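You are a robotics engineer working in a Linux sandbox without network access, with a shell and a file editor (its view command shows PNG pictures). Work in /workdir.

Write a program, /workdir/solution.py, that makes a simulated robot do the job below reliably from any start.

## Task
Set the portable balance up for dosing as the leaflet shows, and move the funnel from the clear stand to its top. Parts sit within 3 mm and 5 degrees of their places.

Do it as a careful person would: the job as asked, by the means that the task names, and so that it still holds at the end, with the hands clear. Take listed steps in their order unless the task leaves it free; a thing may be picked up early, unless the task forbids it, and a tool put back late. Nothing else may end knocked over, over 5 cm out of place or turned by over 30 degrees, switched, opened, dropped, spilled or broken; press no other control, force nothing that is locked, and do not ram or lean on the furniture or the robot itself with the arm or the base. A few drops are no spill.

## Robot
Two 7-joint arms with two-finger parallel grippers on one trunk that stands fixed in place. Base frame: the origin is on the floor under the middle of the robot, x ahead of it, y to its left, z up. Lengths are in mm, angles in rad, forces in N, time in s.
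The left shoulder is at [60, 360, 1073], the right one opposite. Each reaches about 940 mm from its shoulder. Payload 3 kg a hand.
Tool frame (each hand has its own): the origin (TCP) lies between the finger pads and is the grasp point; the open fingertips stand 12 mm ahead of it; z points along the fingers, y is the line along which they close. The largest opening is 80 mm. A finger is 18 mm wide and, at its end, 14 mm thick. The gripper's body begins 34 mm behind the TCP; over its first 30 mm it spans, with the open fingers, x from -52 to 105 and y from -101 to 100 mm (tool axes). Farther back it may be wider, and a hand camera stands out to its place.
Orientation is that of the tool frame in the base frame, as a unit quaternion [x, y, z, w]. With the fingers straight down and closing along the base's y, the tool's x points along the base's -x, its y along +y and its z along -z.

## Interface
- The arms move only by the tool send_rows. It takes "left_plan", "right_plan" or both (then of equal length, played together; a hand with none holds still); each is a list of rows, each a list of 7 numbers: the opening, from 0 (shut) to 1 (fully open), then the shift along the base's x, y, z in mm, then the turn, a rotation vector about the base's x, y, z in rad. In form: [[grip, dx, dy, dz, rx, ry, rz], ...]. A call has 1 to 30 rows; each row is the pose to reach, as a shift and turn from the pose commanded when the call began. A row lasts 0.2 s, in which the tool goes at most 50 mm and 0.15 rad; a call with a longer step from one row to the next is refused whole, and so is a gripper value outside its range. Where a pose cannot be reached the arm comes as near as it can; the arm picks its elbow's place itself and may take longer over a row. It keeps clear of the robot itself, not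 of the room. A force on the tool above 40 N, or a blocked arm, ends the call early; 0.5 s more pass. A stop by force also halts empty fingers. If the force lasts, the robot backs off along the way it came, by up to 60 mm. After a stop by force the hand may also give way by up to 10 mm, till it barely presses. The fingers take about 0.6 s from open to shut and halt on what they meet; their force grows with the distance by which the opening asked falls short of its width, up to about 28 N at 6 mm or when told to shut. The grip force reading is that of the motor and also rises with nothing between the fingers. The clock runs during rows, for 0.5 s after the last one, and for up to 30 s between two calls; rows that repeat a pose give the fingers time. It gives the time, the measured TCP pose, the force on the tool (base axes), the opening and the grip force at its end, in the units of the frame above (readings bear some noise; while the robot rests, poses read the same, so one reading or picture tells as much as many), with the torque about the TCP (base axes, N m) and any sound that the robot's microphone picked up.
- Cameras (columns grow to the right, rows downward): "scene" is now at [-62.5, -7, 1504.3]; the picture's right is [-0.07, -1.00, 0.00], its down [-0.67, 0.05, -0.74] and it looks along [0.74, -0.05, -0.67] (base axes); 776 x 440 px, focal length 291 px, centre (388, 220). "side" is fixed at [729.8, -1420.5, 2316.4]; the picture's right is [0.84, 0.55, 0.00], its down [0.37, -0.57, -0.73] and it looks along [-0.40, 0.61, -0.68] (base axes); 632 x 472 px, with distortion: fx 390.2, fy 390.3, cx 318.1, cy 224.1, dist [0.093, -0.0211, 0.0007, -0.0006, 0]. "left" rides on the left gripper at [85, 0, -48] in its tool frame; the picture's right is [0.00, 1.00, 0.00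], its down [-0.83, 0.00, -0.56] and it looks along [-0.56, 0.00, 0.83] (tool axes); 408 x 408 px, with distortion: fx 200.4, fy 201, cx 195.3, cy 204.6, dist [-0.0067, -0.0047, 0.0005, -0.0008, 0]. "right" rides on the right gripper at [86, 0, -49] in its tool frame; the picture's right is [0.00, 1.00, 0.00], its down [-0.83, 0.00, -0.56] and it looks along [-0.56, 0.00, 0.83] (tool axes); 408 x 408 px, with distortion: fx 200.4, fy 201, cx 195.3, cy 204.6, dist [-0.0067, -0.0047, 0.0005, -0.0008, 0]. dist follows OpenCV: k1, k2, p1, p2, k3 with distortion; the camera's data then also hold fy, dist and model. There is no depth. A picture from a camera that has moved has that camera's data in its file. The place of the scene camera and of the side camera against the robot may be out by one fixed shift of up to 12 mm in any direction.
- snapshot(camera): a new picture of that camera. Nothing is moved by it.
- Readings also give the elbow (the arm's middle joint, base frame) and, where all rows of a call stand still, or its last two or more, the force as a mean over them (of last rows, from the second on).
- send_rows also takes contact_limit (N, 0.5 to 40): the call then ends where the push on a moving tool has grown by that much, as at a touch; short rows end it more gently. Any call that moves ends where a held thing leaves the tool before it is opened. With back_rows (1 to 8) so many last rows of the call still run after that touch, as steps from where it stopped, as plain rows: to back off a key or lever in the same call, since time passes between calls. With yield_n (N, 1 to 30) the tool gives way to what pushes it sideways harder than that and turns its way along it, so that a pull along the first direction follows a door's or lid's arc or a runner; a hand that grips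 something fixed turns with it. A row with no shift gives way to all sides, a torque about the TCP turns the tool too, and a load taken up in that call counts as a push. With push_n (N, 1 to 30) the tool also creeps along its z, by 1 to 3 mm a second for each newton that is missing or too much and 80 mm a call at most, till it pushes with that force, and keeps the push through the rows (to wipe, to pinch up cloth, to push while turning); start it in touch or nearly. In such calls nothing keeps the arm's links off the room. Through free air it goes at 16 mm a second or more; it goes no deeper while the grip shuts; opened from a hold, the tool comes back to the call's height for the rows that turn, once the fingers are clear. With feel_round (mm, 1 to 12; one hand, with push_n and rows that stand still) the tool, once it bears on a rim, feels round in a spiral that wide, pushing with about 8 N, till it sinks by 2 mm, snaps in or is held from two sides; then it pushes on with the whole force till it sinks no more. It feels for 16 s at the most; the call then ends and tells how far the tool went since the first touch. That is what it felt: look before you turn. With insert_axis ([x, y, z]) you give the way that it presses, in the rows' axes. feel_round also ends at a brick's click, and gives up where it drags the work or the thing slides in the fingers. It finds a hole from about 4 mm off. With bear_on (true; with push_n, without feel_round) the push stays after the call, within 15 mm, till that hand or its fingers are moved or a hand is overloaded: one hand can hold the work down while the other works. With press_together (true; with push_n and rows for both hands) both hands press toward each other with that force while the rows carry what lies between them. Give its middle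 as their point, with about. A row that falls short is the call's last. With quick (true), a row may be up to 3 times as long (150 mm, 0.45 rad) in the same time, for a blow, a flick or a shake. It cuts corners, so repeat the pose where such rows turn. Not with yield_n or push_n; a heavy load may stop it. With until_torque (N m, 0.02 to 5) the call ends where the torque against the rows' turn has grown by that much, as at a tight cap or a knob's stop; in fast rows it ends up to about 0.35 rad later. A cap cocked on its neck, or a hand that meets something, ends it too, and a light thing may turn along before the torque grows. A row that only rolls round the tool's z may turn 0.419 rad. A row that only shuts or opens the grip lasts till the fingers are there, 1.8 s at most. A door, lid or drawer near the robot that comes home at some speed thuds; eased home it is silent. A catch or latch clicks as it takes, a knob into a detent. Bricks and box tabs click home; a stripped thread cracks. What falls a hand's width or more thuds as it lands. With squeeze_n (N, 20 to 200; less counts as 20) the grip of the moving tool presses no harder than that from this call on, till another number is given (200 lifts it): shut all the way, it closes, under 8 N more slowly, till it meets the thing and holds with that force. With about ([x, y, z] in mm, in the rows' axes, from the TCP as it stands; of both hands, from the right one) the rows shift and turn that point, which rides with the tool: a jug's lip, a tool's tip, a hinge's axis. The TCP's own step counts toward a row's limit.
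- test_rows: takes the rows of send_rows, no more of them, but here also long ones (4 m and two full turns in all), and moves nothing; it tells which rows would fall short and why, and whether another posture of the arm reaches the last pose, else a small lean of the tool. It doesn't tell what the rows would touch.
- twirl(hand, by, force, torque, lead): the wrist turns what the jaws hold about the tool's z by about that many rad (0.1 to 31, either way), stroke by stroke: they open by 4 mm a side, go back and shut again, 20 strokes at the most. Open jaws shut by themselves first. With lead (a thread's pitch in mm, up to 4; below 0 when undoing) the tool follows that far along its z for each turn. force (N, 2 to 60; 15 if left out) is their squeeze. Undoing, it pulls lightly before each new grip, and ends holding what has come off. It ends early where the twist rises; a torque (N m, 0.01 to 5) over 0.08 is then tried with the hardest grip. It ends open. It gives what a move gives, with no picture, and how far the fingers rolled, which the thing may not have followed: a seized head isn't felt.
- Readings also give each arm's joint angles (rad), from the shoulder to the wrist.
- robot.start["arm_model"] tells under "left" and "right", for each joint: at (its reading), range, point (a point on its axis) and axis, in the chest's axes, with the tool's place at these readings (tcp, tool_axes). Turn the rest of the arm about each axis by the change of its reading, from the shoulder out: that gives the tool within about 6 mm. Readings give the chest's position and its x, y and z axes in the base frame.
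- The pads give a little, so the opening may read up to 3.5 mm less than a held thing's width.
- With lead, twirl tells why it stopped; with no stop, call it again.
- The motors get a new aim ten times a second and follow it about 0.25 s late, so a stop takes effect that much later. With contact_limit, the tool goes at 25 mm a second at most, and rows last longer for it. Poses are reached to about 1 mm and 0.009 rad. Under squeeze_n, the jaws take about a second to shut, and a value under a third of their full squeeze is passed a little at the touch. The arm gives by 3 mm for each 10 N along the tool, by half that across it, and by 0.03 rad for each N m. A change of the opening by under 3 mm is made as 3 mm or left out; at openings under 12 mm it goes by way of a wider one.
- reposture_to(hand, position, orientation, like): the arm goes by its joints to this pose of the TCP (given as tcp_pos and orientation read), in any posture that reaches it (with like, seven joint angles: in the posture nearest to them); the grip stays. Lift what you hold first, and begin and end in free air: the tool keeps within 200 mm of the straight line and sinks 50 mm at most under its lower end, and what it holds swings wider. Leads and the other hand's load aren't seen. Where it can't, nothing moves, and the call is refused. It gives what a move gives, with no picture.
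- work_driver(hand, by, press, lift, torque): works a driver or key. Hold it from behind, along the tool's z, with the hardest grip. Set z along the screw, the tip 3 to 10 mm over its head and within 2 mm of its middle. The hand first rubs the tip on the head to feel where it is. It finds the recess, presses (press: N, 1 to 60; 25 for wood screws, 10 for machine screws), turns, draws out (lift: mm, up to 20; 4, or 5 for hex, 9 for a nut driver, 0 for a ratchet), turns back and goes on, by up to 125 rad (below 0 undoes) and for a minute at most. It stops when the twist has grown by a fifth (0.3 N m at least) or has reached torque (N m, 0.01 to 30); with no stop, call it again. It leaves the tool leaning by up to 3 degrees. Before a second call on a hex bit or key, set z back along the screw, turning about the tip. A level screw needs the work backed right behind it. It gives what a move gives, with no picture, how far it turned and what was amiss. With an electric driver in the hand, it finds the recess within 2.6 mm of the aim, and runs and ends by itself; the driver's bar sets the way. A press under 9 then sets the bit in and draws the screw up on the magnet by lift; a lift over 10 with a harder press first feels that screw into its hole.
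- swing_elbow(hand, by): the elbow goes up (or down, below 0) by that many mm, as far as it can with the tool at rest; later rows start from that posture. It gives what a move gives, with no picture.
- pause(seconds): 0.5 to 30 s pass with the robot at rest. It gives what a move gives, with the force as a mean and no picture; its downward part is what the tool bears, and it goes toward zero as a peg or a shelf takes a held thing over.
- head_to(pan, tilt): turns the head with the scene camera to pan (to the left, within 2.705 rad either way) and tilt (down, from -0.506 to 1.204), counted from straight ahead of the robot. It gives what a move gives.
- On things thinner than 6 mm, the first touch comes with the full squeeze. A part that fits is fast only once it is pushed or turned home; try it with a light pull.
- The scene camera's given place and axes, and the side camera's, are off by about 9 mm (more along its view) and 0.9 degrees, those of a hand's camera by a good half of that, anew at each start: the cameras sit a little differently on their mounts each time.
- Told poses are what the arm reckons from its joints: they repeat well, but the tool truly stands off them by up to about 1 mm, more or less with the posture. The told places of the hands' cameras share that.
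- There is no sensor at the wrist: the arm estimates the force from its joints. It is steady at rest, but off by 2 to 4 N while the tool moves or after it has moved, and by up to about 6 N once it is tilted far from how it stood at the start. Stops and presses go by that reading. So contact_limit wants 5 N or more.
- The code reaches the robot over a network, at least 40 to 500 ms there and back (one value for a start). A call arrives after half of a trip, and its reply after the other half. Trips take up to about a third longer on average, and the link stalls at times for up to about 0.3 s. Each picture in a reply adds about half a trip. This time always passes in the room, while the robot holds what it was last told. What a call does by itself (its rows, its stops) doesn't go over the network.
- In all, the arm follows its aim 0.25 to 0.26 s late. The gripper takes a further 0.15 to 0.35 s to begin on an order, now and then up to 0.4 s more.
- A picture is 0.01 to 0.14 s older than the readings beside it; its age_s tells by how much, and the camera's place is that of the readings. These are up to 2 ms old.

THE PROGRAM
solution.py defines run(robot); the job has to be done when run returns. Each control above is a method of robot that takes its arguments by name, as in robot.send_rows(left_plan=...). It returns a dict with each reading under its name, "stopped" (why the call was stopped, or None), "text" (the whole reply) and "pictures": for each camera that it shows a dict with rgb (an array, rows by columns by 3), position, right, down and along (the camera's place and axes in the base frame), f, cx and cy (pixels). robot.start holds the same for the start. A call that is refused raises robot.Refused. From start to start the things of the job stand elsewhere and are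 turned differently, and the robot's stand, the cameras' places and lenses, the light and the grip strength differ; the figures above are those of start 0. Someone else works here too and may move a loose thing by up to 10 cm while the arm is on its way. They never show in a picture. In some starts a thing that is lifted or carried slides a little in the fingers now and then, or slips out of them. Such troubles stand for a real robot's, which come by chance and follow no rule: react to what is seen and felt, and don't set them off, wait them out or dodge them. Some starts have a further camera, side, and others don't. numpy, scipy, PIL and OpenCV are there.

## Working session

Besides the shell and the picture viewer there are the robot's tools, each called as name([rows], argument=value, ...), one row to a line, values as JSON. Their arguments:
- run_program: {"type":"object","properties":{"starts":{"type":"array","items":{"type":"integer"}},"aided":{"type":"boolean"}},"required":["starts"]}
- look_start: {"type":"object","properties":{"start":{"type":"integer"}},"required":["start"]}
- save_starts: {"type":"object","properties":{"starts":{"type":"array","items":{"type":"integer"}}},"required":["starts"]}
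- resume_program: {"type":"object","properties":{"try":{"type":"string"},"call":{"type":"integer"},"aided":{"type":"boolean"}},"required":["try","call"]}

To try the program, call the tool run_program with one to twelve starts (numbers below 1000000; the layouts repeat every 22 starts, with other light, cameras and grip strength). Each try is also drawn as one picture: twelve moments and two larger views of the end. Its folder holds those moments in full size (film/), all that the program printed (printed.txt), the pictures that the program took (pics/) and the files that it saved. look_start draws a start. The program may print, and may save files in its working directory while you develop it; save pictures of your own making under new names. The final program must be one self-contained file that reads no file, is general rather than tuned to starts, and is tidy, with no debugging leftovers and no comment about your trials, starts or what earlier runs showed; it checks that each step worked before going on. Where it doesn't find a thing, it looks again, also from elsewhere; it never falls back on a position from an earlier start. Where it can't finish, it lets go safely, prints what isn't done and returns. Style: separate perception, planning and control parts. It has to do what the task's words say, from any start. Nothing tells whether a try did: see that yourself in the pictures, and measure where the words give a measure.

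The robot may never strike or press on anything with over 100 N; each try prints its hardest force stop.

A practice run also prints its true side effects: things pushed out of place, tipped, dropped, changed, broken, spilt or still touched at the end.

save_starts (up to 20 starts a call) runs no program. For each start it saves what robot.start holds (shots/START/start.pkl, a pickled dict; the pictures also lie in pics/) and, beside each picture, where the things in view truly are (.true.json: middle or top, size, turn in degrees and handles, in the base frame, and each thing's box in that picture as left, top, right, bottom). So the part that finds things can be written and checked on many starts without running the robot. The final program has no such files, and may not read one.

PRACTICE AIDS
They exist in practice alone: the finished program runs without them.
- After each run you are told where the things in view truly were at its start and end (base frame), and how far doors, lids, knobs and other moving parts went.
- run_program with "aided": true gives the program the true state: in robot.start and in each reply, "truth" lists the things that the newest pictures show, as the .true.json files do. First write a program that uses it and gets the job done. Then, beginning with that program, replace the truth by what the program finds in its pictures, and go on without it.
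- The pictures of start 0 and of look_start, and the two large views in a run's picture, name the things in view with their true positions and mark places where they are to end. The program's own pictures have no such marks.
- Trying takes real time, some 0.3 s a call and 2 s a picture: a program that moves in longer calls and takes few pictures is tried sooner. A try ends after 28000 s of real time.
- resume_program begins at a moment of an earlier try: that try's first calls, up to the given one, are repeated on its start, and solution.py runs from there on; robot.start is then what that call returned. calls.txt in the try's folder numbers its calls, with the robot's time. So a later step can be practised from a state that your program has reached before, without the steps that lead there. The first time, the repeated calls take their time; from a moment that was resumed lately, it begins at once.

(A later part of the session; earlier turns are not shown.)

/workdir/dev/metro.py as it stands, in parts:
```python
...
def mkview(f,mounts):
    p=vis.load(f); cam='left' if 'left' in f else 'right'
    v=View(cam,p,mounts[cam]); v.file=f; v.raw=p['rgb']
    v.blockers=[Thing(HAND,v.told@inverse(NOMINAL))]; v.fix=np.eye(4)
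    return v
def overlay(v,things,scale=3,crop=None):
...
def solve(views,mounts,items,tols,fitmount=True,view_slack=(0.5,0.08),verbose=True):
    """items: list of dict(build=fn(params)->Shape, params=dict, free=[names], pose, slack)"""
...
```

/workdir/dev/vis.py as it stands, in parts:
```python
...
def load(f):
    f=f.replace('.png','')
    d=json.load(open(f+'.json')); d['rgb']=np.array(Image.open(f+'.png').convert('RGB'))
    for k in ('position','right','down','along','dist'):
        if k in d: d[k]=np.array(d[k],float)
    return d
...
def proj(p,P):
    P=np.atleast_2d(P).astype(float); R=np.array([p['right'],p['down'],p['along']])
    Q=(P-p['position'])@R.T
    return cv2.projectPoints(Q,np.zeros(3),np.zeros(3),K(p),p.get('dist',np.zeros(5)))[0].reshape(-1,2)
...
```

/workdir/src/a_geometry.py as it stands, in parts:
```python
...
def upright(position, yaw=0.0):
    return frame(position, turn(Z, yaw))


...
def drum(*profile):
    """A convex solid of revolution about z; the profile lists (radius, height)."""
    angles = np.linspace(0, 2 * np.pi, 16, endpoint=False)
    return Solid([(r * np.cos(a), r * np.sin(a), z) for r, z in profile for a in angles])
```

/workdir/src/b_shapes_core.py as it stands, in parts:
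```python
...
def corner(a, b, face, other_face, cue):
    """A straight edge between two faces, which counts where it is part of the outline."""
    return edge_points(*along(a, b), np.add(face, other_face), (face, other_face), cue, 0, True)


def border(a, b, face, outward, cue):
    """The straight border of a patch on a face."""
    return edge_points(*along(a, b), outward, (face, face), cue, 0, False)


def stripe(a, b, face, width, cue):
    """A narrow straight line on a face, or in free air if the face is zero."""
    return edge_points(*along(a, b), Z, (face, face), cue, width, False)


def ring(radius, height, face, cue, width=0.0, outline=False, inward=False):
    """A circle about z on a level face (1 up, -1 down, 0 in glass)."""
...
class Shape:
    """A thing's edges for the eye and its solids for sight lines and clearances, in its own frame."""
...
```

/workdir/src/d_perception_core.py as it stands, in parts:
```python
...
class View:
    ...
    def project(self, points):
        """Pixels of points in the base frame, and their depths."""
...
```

View /workdir/v/a.png

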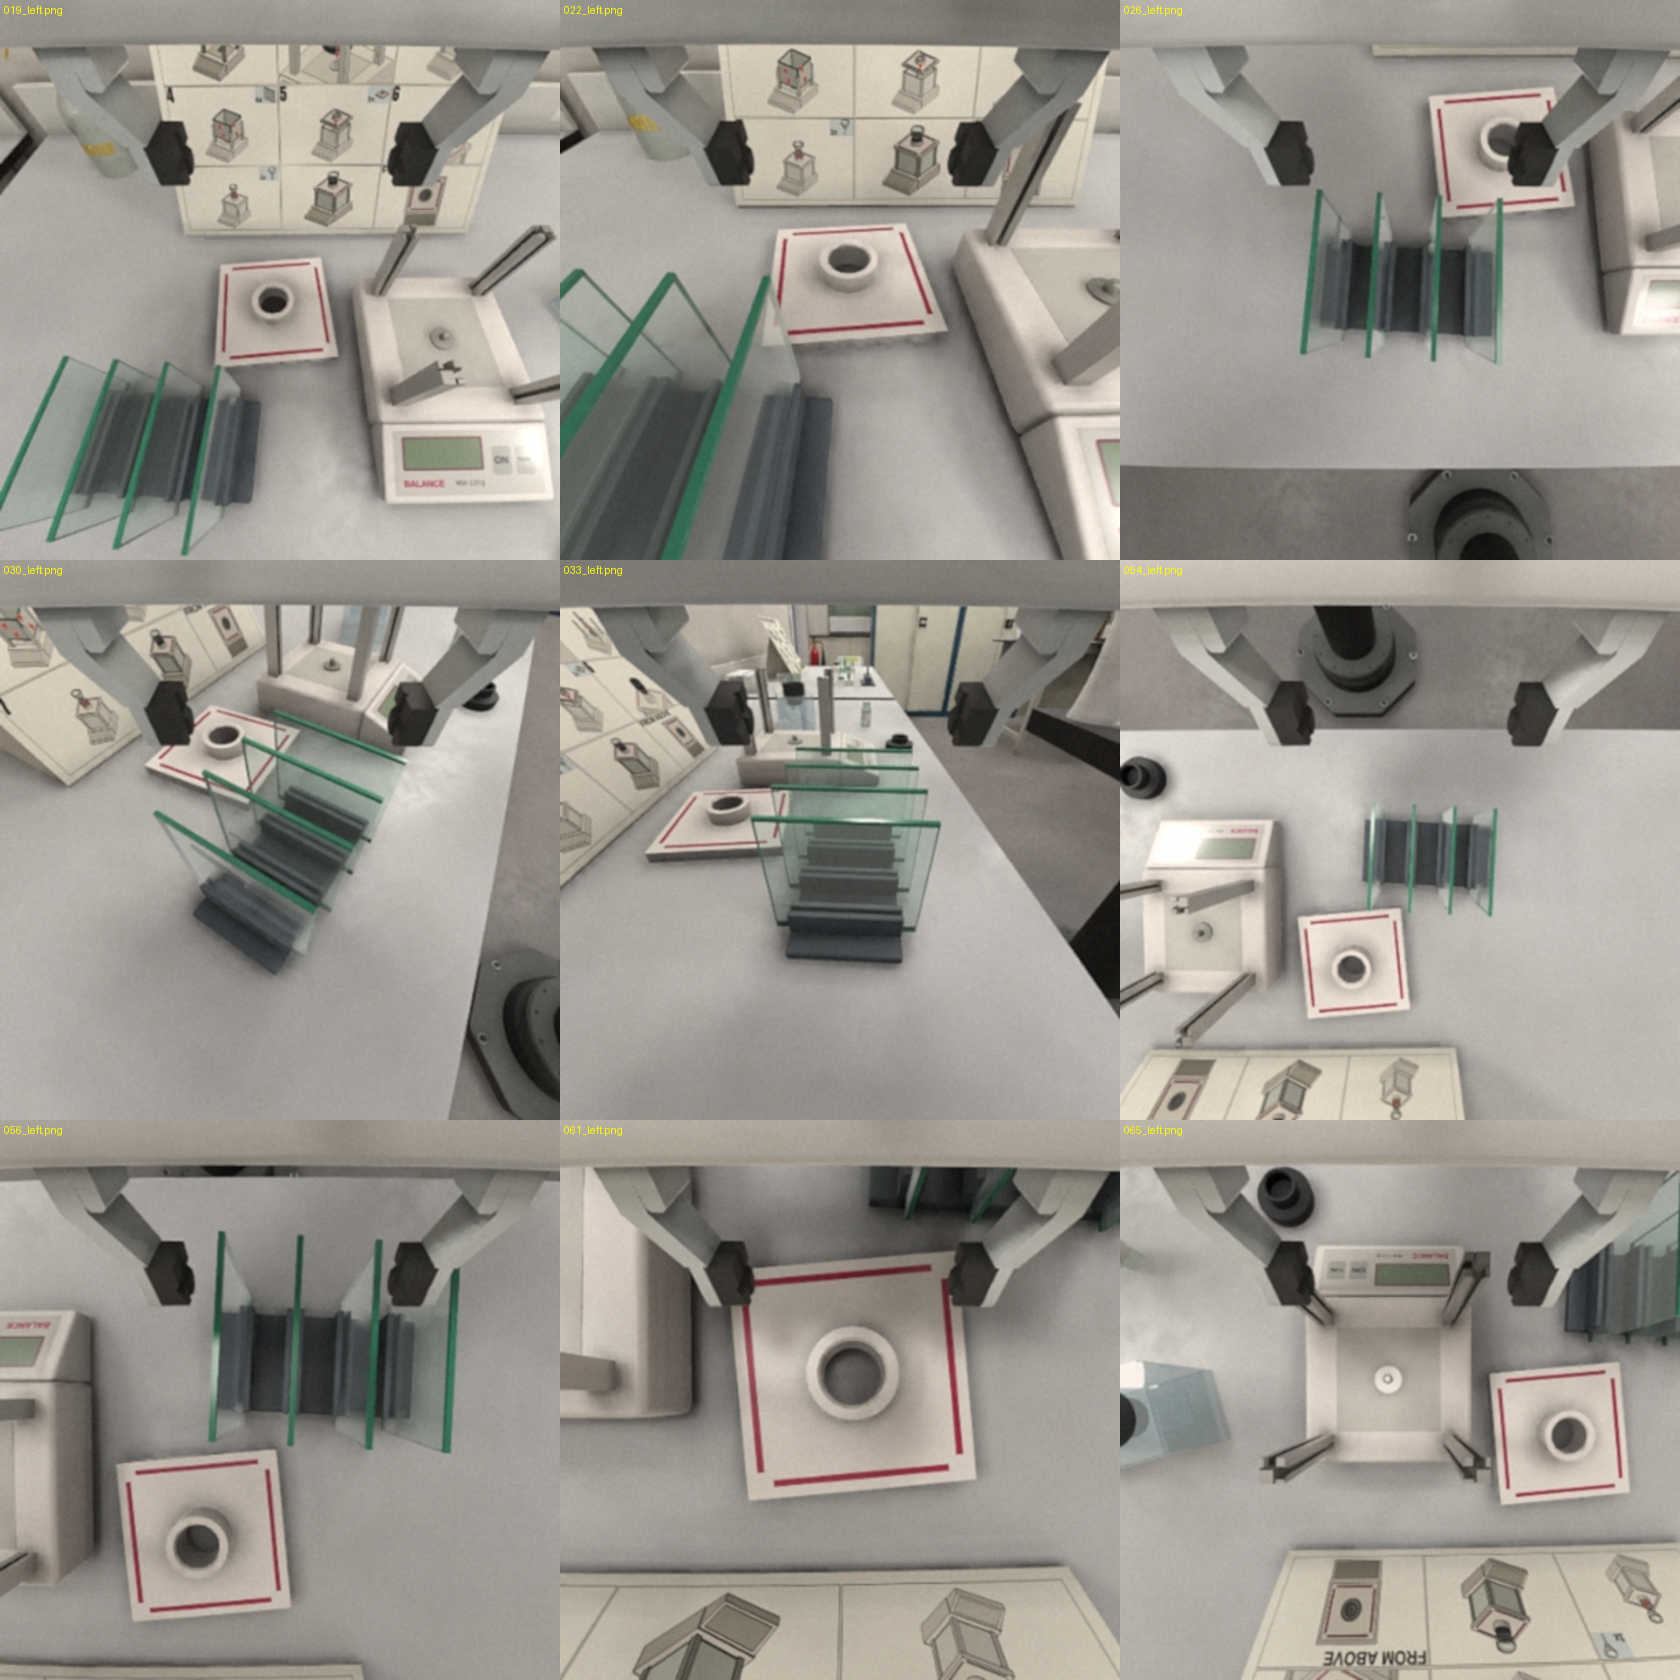

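```bash
cd /workdir && cat > dev/m2.py <<'E'
exec(open('dev/m1.py').read().split("if __name__")[0])
def pan(p):
    return Shape('pan',[drum((p['r'],0),(p['r'],p['h'])),drum((p['c'],p['h']),(p['c'],p['top']))],
      [ring(p['r'],p['z0'],-1,DARK,outline=True),ring(p['r'],p['h'],1,DARK,outline=True),ring(p['c'],p['top'],1,DARK,outline=True),ring(p['s'],p['top'],1,DARK)],
      [((p['r'],2),(p['r'],p['h']-1),DARK)],is_round=True)
def cup(p):
    return Shape('cup',[drum((p['s'],0),(p['s'],p['h'])),drum((p['r'],p['h']),(p['r'],p['top']))],
      [ring(p['r'],p['top'],1,DARK,outline=True),ring(p['r'],p['h'],-1,DARK,outline=True),ring(p['s0'],p['z0'],-1,DARK,outline=True)],
      [((p['r'],p['h']+1),(p['r'],p['top']-1),DARK),((p['s'],4),(p['s'],p['h']-1),DARK)],is_round=True)
def lid(p):
    o=p['o'];h=p['h'];E=[]
    for u,v in ((X,Y),(-X,Y),(Y,X),(-Y,X)):
        E.append(stripe(p['l']*u-(p['e']-2)*v+h*Z,p['l']*u+(p['e']-2)*v+h*Z,Z,p['w'],RED))
        E.append(corner(o*u-66*v+h*Z,o*u+66*v+h*Z,Z,u,ANY))
        for k in(-1,1): E.append(border((p['l']-1)*u+k*p['e']*v+h*Z,(p['l']+1)*u+k*p['e']*v+h*Z,Z,k*v,RED))
    E+=[ring(p['c'],p['top'],1,LIGHT),ring(p['b'],p['top'],1,DARK)]
    return Shape('lid',[box((-o,o),(-o,o),(0,h)),drum((p['c'],h),(p['c'],p['top']))],E)
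def pane(p):
    w=p['w']
    return Shape('pane',[box((-53,53),(-1.5,1.5),(0,98))],[stripe((-51,0,p['top']),(51,0,p['top']),0*Z,3.5,GREEN)]+[stripe((k*w,0,25),(k*w,0,92),0*Z,3,GREEN) for k in(-1,1)]+
        [border((k*p['e'],-1,p['top']),(k*p['e'],1,p['top']),0*Z,k*X,GREEN) for k in (-1,1)],opaque=False)
if __name__=='__main__':
    mounts,P,bp=pickle.load(open('dev/m1.pkl','rb'))
    fs=sorted(glob.glob('runs/004_start0/pics/0[1-9]*left.png'))[3:]+sorted(glob.glob('runs/004_start0/pics/0[1-9]*right.png'))+sorted(glob.glob('runs/008_start0/pics/0[5-9]*left.png'))+sorted(glob.glob('runs/005_start0/pics/*right.png'))[1:7]+sorted(glob.glob('runs/008_start0/pics/0[2-9]*right.png'))
    views=[mkview(f,mounts) for f in fs]
    sl=[3,3,1e-5,0,0,1e-5]
    its=[dict(build=balance,params=P,free=[],pose=bp,slack=[3,3,1e-5,0,0,1]),
      dict(build=pan,params=dict(r=28,h=14,c=17,top=26,s=13.5,z0=0),free=[],pose=upright((618,-160,725)),slack=sl),
      dict(build=cup,params=dict(r=24,h=20,top=42,s=16,s0=15,z0=0),free=[],pose=upright((843,-267,789)),slack=sl),
      dict(build=lid,params=dict(o=68,h=14,l=59,e=50,w=3.5,c=23,top=30,b=17),free=[],pose=upright((864,125,725),-85),slack=[3,3,1e-5,0,0,2])]
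    for c in ((722,281),(720,241),(718,201),(716,161)): its.append(dict(build=pane,params=dict(w=53,top=97,e=53),free=[],pose=upright((*c,733),-3),slack=[3,3,1e-5,2,1e-5,2]))
    solve(views,mounts,its,[3,3,2],fitmount=False,view_slack=(0.2,0.03))
    for it in its: it['free']=list(it['params'])
    its[1]['free'].remove('top'); its[2]['free'].remove('top')
    th=solve(views,mounts,its,[3,2,2,1.5,1.5,1,1,1])
    pickle.dump((mounts,[(it['params'],it['pose']) for it in its],{v.file:v.fix for v in views}),open('dev/m2.pkl','wb'))
E
time python3 dev/m2.py
```

```text
tol 3 n 34792 med [0.34, 0.82, 0.86, 0.62, 0.91, 1.16, 1.28, 1.33]
tol 3 n 34828 med [0.24, 0.57, 0.42, 0.4, 0.21, 0.24, 0.24, 0.19]
tol 2 n 34557 med [0.23, 0.59, 0.43, 0.37, 0.2, 0.23, 0.22, 0.18]
left [  0.51  -3.99 -12.22] [ 0.45 -0.34 -0.07] sd [0. 0. 0.]
right [ 2.05 -0.53 -1.73] [-0.45  0.33 -0.39] sd [0. 0. 0.]
balance [811.29 -49.3  725.  ] 0.0 0.0 {}
pan [ 618.65 -158.76  725.  ] 0.0 0.0 {}
cup [ 844.   -265.96  789.  ] 0.0 0.0 {}
lid [864.24 125.35 725.  ] -84.87 0.0 {}
pane [722.52 281.87 733.  ] -2.93 0.13 {}
pane [720.68 242.51 733.  ] -2.99 0.33 {}
pane [718.61 202.35 733.  ] -3.05 0.17 {}
pane [716.56 162.7  733.  ] -3.0 0.21 {}
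tol 3 n 34843 med [0.23, 0.58, 0.43, 0.41, 0.21, 0.24, 0.22, 0.19]
tol 2 n 34605 med [0.18, 0.24, 0.11, 0.12, 0.14, 0.15, 0.18, 0.16]
tol 2 n 34685 med [0.16, 0.22, 0.12, 0.1, 0.14, 0.14, 0.17, 0.15]
tol 1.5 n 34558 med [0.16, 0.22, 0.12, 0.1, 0.13, 0.14, 0.16, 0.14]
tol 1.5 n 34563 med [0.16, 0.22, 0.12, 0.1, 0.13, 0.14, 0.15, 0.14]
tol 1 n 34288 med [0.15, 0.21, 0.12, 0.1, 0.12, 0.13, 0.14, 0.14]
tol 1 n 34297 med [0.15, 0.21, 0.12, 0.1, 0.12, 0.13, 0.14, 0.14]
tol 1 n 34290 med [0.15, 0.21, 0.11, 0.1, 0.12, 0.14, 0.14, 0.14]
left [  0.81  -3.46 -13.17] [ 0.5  -0.38 -0.12] sd [0.13 0.14 0.18]
right [ 2.16  0.   -2.43] [-0.41  0.31 -0.47] sd [0.12 0.12 0.15]
balance [810.96 -49.33 725.  ] 0.04 0.0 {'out': 63.13, 'inn': 49.18, 'deck': 45.65, 'top': 145.99, 'slot': 57.16, 'tray': 47.22, 'trayz': 45.64, 'x0': -86.95, 'z0': 39.65, 'x1': -112.35, 'z1': 29.72, 'yl': 57.32, 'yr': -13.29, 'dr': 12.84, 'dz': 46.96}
pan [ 618.55 -159.04  725.  ] 0.0 0.0 {'r': 27.61, 'h': 12.78, 'c': 15.83, 's': 13.99, 'z0': 0.69}
cup [ 844.1  -266.13  789.  ] -0.0 0.0 {'r': 23.73, 'h': 20.14, 's': 16.85, 's0': 16.38, 'z0': 0.93}
lid [864.68 126.02 725.  ] -84.85 0.0 {'o': 67.92, 'h': 12.78, 'l': 59.16, 'e': 51.95, 'w': 3.5, 'c': 24.51, 'top': 28.89, 'b': 17.4}
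pane [722.26 282.7  733.  ] -2.83 0.18 {'w': 52.84, 'top': 96.74, 'e': 53.23}
pane [720.4  242.89 733.  ] -2.93 0.24 {'w': 52.72, 'top': 96.83, 'e': 53.3}
pane [718.3  203.01 733.  ] -2.9 0.33 {'w': 52.96, 'top': 96.87, 'e': 53.22}
pane [716.35 162.41 733.  ] -2.9 0.08 {'w': 52.82, 'top': 97.01, 'e': 53.28}
real	0m22.387s
user	0m30.722s
sys	0m3.333s
```

```bash
cd /workdir && cat > dev/crop.py <<'E'
import sys; sys.path.insert(0,'dev')
import vis, numpy as np, cv2
def crop(f,P,half_mm,size=300,gamma=1.0,rgb=None):
    p=vis.load(f) if isinstance(f,str) else f
    if rgb is not None: p['rgb']=rgb
    c=vis.proj(p,P)[0]; d=(np.array(P)-p['position'])@p['along']; h=half_mm*p['f']/d
    s=size/(2*h)
    M=np.array([[-s,0,size/2+s*c[0]],[0,-s,size/2+s*c[1]]])
    im=cv2.warpAffine(p['rgb'],M,(size,size),flags=cv2.INTER_CUBIC)
    return (255*(im/255.)**gamma).astype(np.uint8)
def grid(ims,cols,out):
    ims=list(ims)
    while len(ims)%cols: ims.append(np.zeros_like(ims[0]))
    cv2.imwrite(out,np.vstack([np.hstack(ims[i:i+cols]) for i in range(0,len(ims),cols)])[...,::-1])
E
python3 - <<'E'
import sys; sys.path.insert(0,'dev')
from crop import *
P='runs/004_start0/pics/%03d_right.png'; Q='runs/008_start0/pics/%03d_right.png'
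ims=[crop(P%n,(618,-160,738),38,gamma=.5) for n in (56,59,61)]+[crop(Q%n,(843,-267,810),40,gamma=.5) for n in (45,)]+[crop(P%79,(843,-267,810),40,gamma=.5)]
ims+=[crop(P%n,(679,-326,753),40) for n in (65,67,70,61)]+[crop(Q%42,(679,-326,753),40)]
ims+=[crop(P%n,(862,-334,800),58) for n in (73,79,70)]+[crop(Q%n,(862,-334,810),58) for n in (47,52)]
grid(ims,5,'v/a.png')
E
```

```text
(no output)
```

View /workdir/v/a.png

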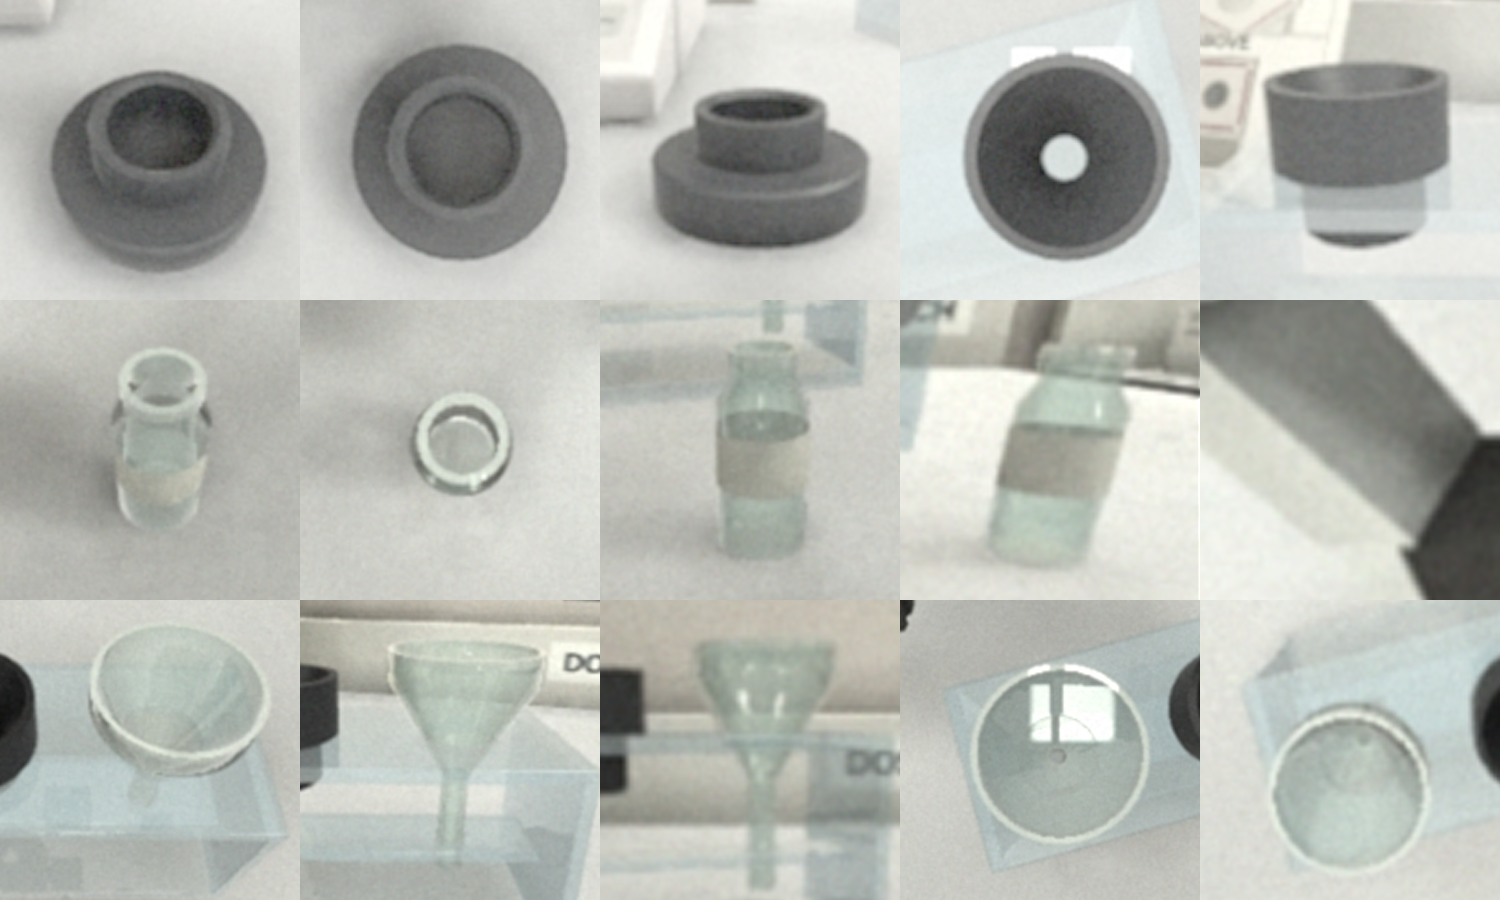

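```bash
cd /workdir && cat > dev/m3.py <<'E'
exec(open('dev/m2.py').read().split("if __name__")[0].replace("exec(open('dev/m1.py').read().split(\"","exec(open('dev/m1.py').read().split(\"if __name__\")[0])#")) if False else None
exec(open('dev/m1.py').read().split("if __name__")[0])
src=open('dev/m2.py').read(); exec(src[src.index('def pan'):src.rindex('if __name__')])
def vial(p):
    return Shape('vial',[drum((p['r'],0),(p['r'],40),(9,57))],
      [ring(p['m'],p['top'],1,LIGHT,width=2.5),ring(p['r'],p['l0'],-1,RED,outline=True)],
      [((p['r'],3),(p['r'],15),GREEN),((p['rl'],19),(p['rl'],32),ANY),((p['r2'],39),(p['n'],47),GREEN),((p['n2'],49),(p['n2'],55),GREEN)],opaque=False,is_round=True)
def funnel(p):
    return Shape('funnel',[drum((4,0),(4,36)),drum((4,36),(28,80),(28,92))],
      [ring(p['m'],p['top'],1,LIGHT,width=2.0)],
      [((p['s'],2),(p['s'],30),GREEN),((p['c0'],44),(p['c1'],76),GREEN),((p['r'],83),(p['r'],90),GREEN)],opaque=False,is_round=True)
def rack(p):
    a,b,h=p['a'],p['b'],p['h'];E=[]
    for u,v,d,e in ((X,Y,a,b),(-X,Y,a,b),(Y,X,b,a),(-Y,X,b,a)):
        E.append(corner(d*u-(e-2)*v+h*Z,d*u+(e-2)*v+h*Z,Z,u,DARK)); E.append(corner(d*u-(e-2)*v,d*u+(e-2)*v,-Z,u,DARK))
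    return Shape('rack',[box((-a,a),(-b,b),(0,h))],E)
def pan(p):
    return Shape('pan',[drum((p['r'],0),(p['r'],p['h'])),drum((p['c'],p['h']),(p['c'],p['top']))],
      [ring(p['r'],p['z0'],-1,DARK,outline=True),ring(p['r'],p['h'],1,DARK,outline=True),ring(p['c'],p['top'],1,DARK,outline=True),ring(p['s'],p['top'],1,DARK)],
      [((p['r'],2),(p['r'],p['h']-1),DARK),((p['c'],p['h']+2),(p['c'],p['top']-1),DARK)],is_round=True)
def cup(p):
    return Shape('cup',[drum((p['s'],0),(p['s'],p['h'])),drum((p['r'],p['h']),(p['r'],p['top']))],
      [ring(p['r'],p['top'],1,DARK,outline=True),ring(p['r'],p['h'],-1,DARK,outline=True),ring(p['s0'],p['z0'],-1,DARK,outline=True),ring(p['i'],p['top'],1,DARK)],
      [((p['r'],p['h']+1),(p['r'],p['top']-1),DARK),((p['s'],4),(p['s'],p['h']-1),DARK)],is_round=True)
if __name__=='__main__':
    mounts,old,fix=pickle.load(open('dev/m2.pkl','rb'))
    views=[mkview(f,mounts) for f in fix if 'right' in f or '004' in f or '056' in f or '054' in f]
    for v in views: v.fix=fix[v.file]; v.pose=v.pose@v.fix
    sl=[3,3,1e-5,0,0,1e-5]
    its=[dict(build=balance,params=old[0][0],free=[],pose=old[0][1],slack=[3,3,1e-5,0,0,1]),
      dict(build=pan,params=dict(r=28,h=13,c=17.5,top=26,s=14,z0=0),free=[],pose=old[1][1],slack=sl),
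      dict(build=cup,params=dict(r=24,h=20,top=42,s=16.8,s0=16,z0=0.5,i=21),free=[],pose=old[2][1],slack=sl),
      dict(build=vial,params=dict(r=12,m=9.2,top=57,l0=17,rl=12.3,r2=11.5,n=8.5,n2=9),free=[],pose=upright((679.6,-325,725)),slack=sl),
      dict(build=funnel,params=dict(m=27,top=92,s=4.2,c0=7,c1=24,r=27.5),free=[],pose=upright((862.6,-333,749)),slack=sl),
      dict(build=rack,params=dict(a=42,b=84,h=8),free=[],pose=upright((719.5,222,725),-3),slack=[3,3,1e-5,0,0,2],only=lambda v:v.camera=='left')]
    solve(views,mounts,its,[2,2],fitmount=False,view_slack=(0.2,0.03))
    for it in its[1:]: it['free']=[k for k in it['params']]
    its[1]['free'].remove('top'); its[2]['free'].remove('top')
    th=solve(views,mounts,its,[2,1.5,1.5,1,1,1],fitmount=False)
    import crop
    byf={v.file:v for v in views}
    P='runs/004_start0/pics/%03d_right.png'; Q='runs/008_start0/pics/%03d_right.png'
    def c(f,Pt,h,k):
        v=byf[f]; im=overlay(v,[th[k]],4); c0,d=v.project(np.array([Pt],float)); s=300/(2*h*v.focal[0]/d[0]*4); c0=c0[0]*4+1.5
        return cv2.warpAffine(im,np.array([[-s,0,150+s*c0[0]],[0,-s,150+s*c0[1]]]),(300,300))
    ims=[c(P%n,(618,-160,738),38,1) for n in (56,59,61)]+[c(Q%45,(843,-267,810),40,2),c(P%79,(843,-267,810),40,2)]
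    ims+=[c(P%n,(679,-326,753),40,3) for n in (65,67,70,61)]+[c('runs/004_start0/pics/030_left.png',(719,221,735),110,5)]
    ims+=[c(P%n,(862,-334,800),58,4) for n in (73,79,70)]+[c(Q%n,(862,-334,810),58,4) for n in (47,52)]
    crop.grid(ims,5,'v/a.png')
E
sed -i 1d dev/m3.py; time python3 dev/m3.py | tail -9
```

```text
tol 1 n 21775 med [0.14, 0.22, 0.15, 0.33, 0.2, 0.21]
left [  0.81  -3.46 -13.17] [ 0.5  -0.38 -0.12] sd [0. 0. 0.]
right [ 2.16  0.   -2.43] [-0.41  0.31 -0.47] sd [0. 0. 0.]
balance [811.   -49.39 725.  ] 0.03 0.0 {}
pan [ 618.6  -159.04  725.  ] 0.0 0.0 {'r': 27.63, 'h': 12.71, 'c': 15.79, 's': 14.05, 'z0': 0.66}
cup [ 844.17 -266.2   789.  ] -0.0 0.0 {'r': 23.73, 'h': 19.9, 's': 16.85, 's0': 16.47, 'z0': 0.82, 'i': 20.82}
vial [ 680.09 -325.99  725.  ] -0.0 0.0 {'r': 12.11, 'm': 8.75, 'top': 57.31, 'l0': 19.78, 'rl': 12.51, 'r2': 11.76, 'n': 8.81, 'n2': 8.3}
funnel [ 863.22 -333.63  749.  ] 0.0 0.0 {'m': 27.1, 'top': 91.78, 's': 4.1, 'c0': 3.22, 'c1': 21.08, 'r': 25.57}
rack [719.51 222.31 725.  ] -2.92 0.0 {'a': 42.13, 'b': 83.91, 'h': 6.27}
real	0m10.985s
user	0m14.518s
sys	0m1.486s
```

View /workdir/v/a.png

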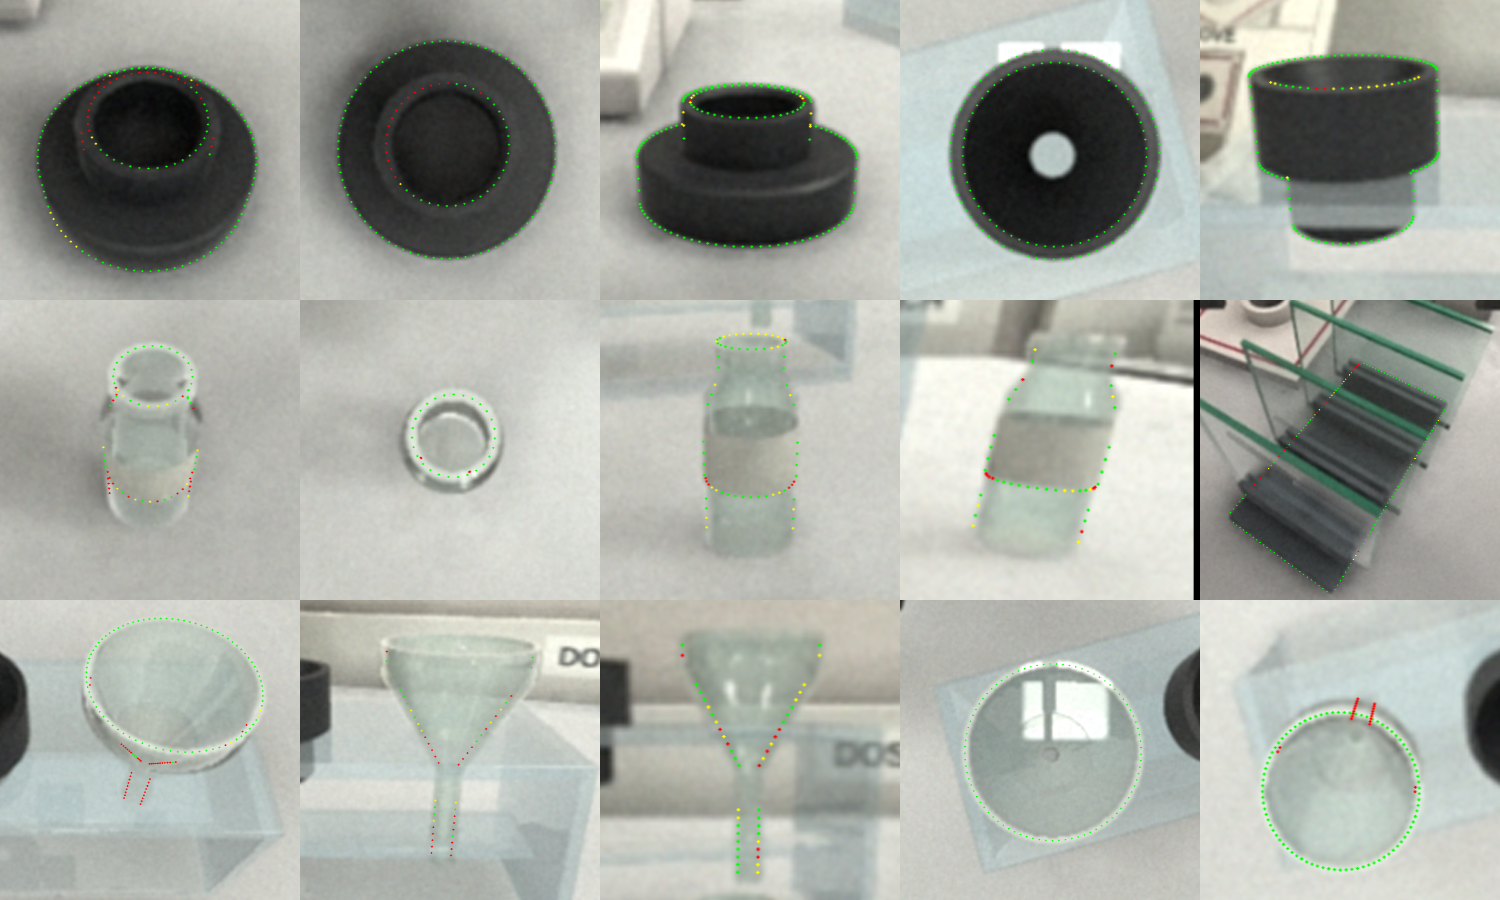

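```bash
cd /workdir
python3 - <<'E'
import pickle,numpy as np,re,glob
from scipy.spatial.transform import Rotation as R
st=pickle.load(open('shots/0/start.pkl','rb'))
for s in('left','right'):
    m=st['arm_model'][s]; print(s,m if s=='left' else [j['range'] for j in m['joints']])
print(st.keys())
for s in (3,8,13):
    st=pickle.load(open(f'shots/{s}/start.pkl','rb')); print(st['chest position'],st['left_tcp_pos'],st['right_tcp_pos'],st['left_orientation'],st['right_orientation'],st['left_joint angles'],st['right_joint angles'])
E
head -c 1500 runs/008_start0/printed.txt; head -5 runs/008_start0/calls.txt | cut -c1-300
```

```text
left {'at': [0.12008, -0.27454, 0.15202, 2.42164, 0.04869, 0.99047, 0.24138], 'range': [[-2.86234, 2.86234], [-1.72788, 1.72788], [-2.86234, 2.86234], [0.10472, 3.03687], [-2.86234, 2.86234], [-0.57596, 3.12414], [-3.64774, 2.07694]], 'point': [[60.0, 360.0, 0.0], [60.0, 360.0, 0.0], [-25.1, 370.3, 304.2], [51.4, 348.5, 326.3], [406.5, 257.5, 185.2], [406.5, 257.5, 185.2], [492.1, 236.6, 78.3]], 'axis': [[0.0, 0.0, -1.0], [0.1198, 0.9928, 0.0], [0.2692, -0.0325, -0.9626], [0.2632, 0.9639, 0.0411], [-0.8132, 0.1987, 0.5471], [0.2376, 0.9714, 0.0004], [-0.0015, 0.0, 1.0]], 'slides': [False, False, False, False, False, False, False], 'tcp': [492.3, 236.6, -21.7], 'tool_axes': [[-1.0, -0.0014, -0.0015], [-0.0014, 1.0, 0.0], [0.0015, 0.0, -1.0]]}
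left go [560. 130. 950.] err [ 0.1  0.1 -0.2] [0.11 0.11 0.11] f [ 0.3 -0.1  1.5] w 15.7 stop None t 1.6 q [0.19, 0.173, 0.243, 2.19, -0.061, 0.787, 0.475] m 249
right go [ 560. -250.  950.] err [-0.4  0.5  0.7] [ 0.18 -0.1   0.39] f [ 0.1 -0.9 -0.4] w 80.0 stop None t 4.9 q [0.199, 0.079, -0.106, 2.339, 0.759, 0.833, -2.039] m 304
right go [ 560.    18.  1032.8] err [-0.5   0.69 -0.15] [-0.08 -0.11  0.03] f [ 1.3  0.4 -1.4] w 80.0 stop None t 7.1 q [0.367, 0.173, 0.14, 2.114, 1.33, 0.822, -2.039] m 258
right go [ 560.    11.  1004.5] err [-0.4   0.72  0.02] [-0.1  -0.05  0.07] f [ 0.6  0.1 -0.6] w 80.0 stop None t 8.4 q [0.291, 0.253, 0.145, 2.145, 1.609, 1.0, -2.337] m 272
left go [560. 130. 950.] err [-0.3  0.1  0.2] [ 0.16  0.   -0.16] f [-1.5 -0.3  1.1] w 15.7 stop None t 11.9 q [0.061, 0.176, 0.375, 2.194, -0.098, 0.787, -1.072] m 249
left go [560. 130. 950.] err [0.1 0.6 0.5] [-0.17 -0.19 -0.08] f [-0.2 -0.5  0.6] w 15.7 stop None t 14.2 q [-0.01, 0.178, 0.447, 2.197, -0.108, 0.782, -1.852] m 249
left go [560. 130. 950.] err [0.  0.2 0. ] [-0.11 -0.23 -0.11] f [ 0.1 -1.   0.1] w 15.7 stop None t 16.6 q [-0.084, 0.187, 0.52, 2.197, -0.131, 0.782, -2.62] m 249
right go [ 560. -250. 1000.] err [-0.1  0.2  0.3] [ 0.41 -0.06 -0.1 ] f [ 0.1  1.5 -0.9] w 80.0 stop None t 19.1 q [0.138, -0.014, -0.058, 2.318, 0.686, 0.916, -1.941] m 295
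left go [ 650.  250. 1000.] err [-0.2  0.7  0.1] [-0.23 -0.23 -0.23] f [-0.3 -1.2  0.9] w 79.5 stop None t 20.6 q [-0.222, 0.244, 0.428, 1.9651 1.6 s send_rows
2 4.9 s send_rows
3 7.1 s send_rows
4 7.3 s snapshot
5 8.4 s send_rowsTraceback (most recent call last):
  File "<stdin>", line 5, in <module>
KeyError: 'joints'
```

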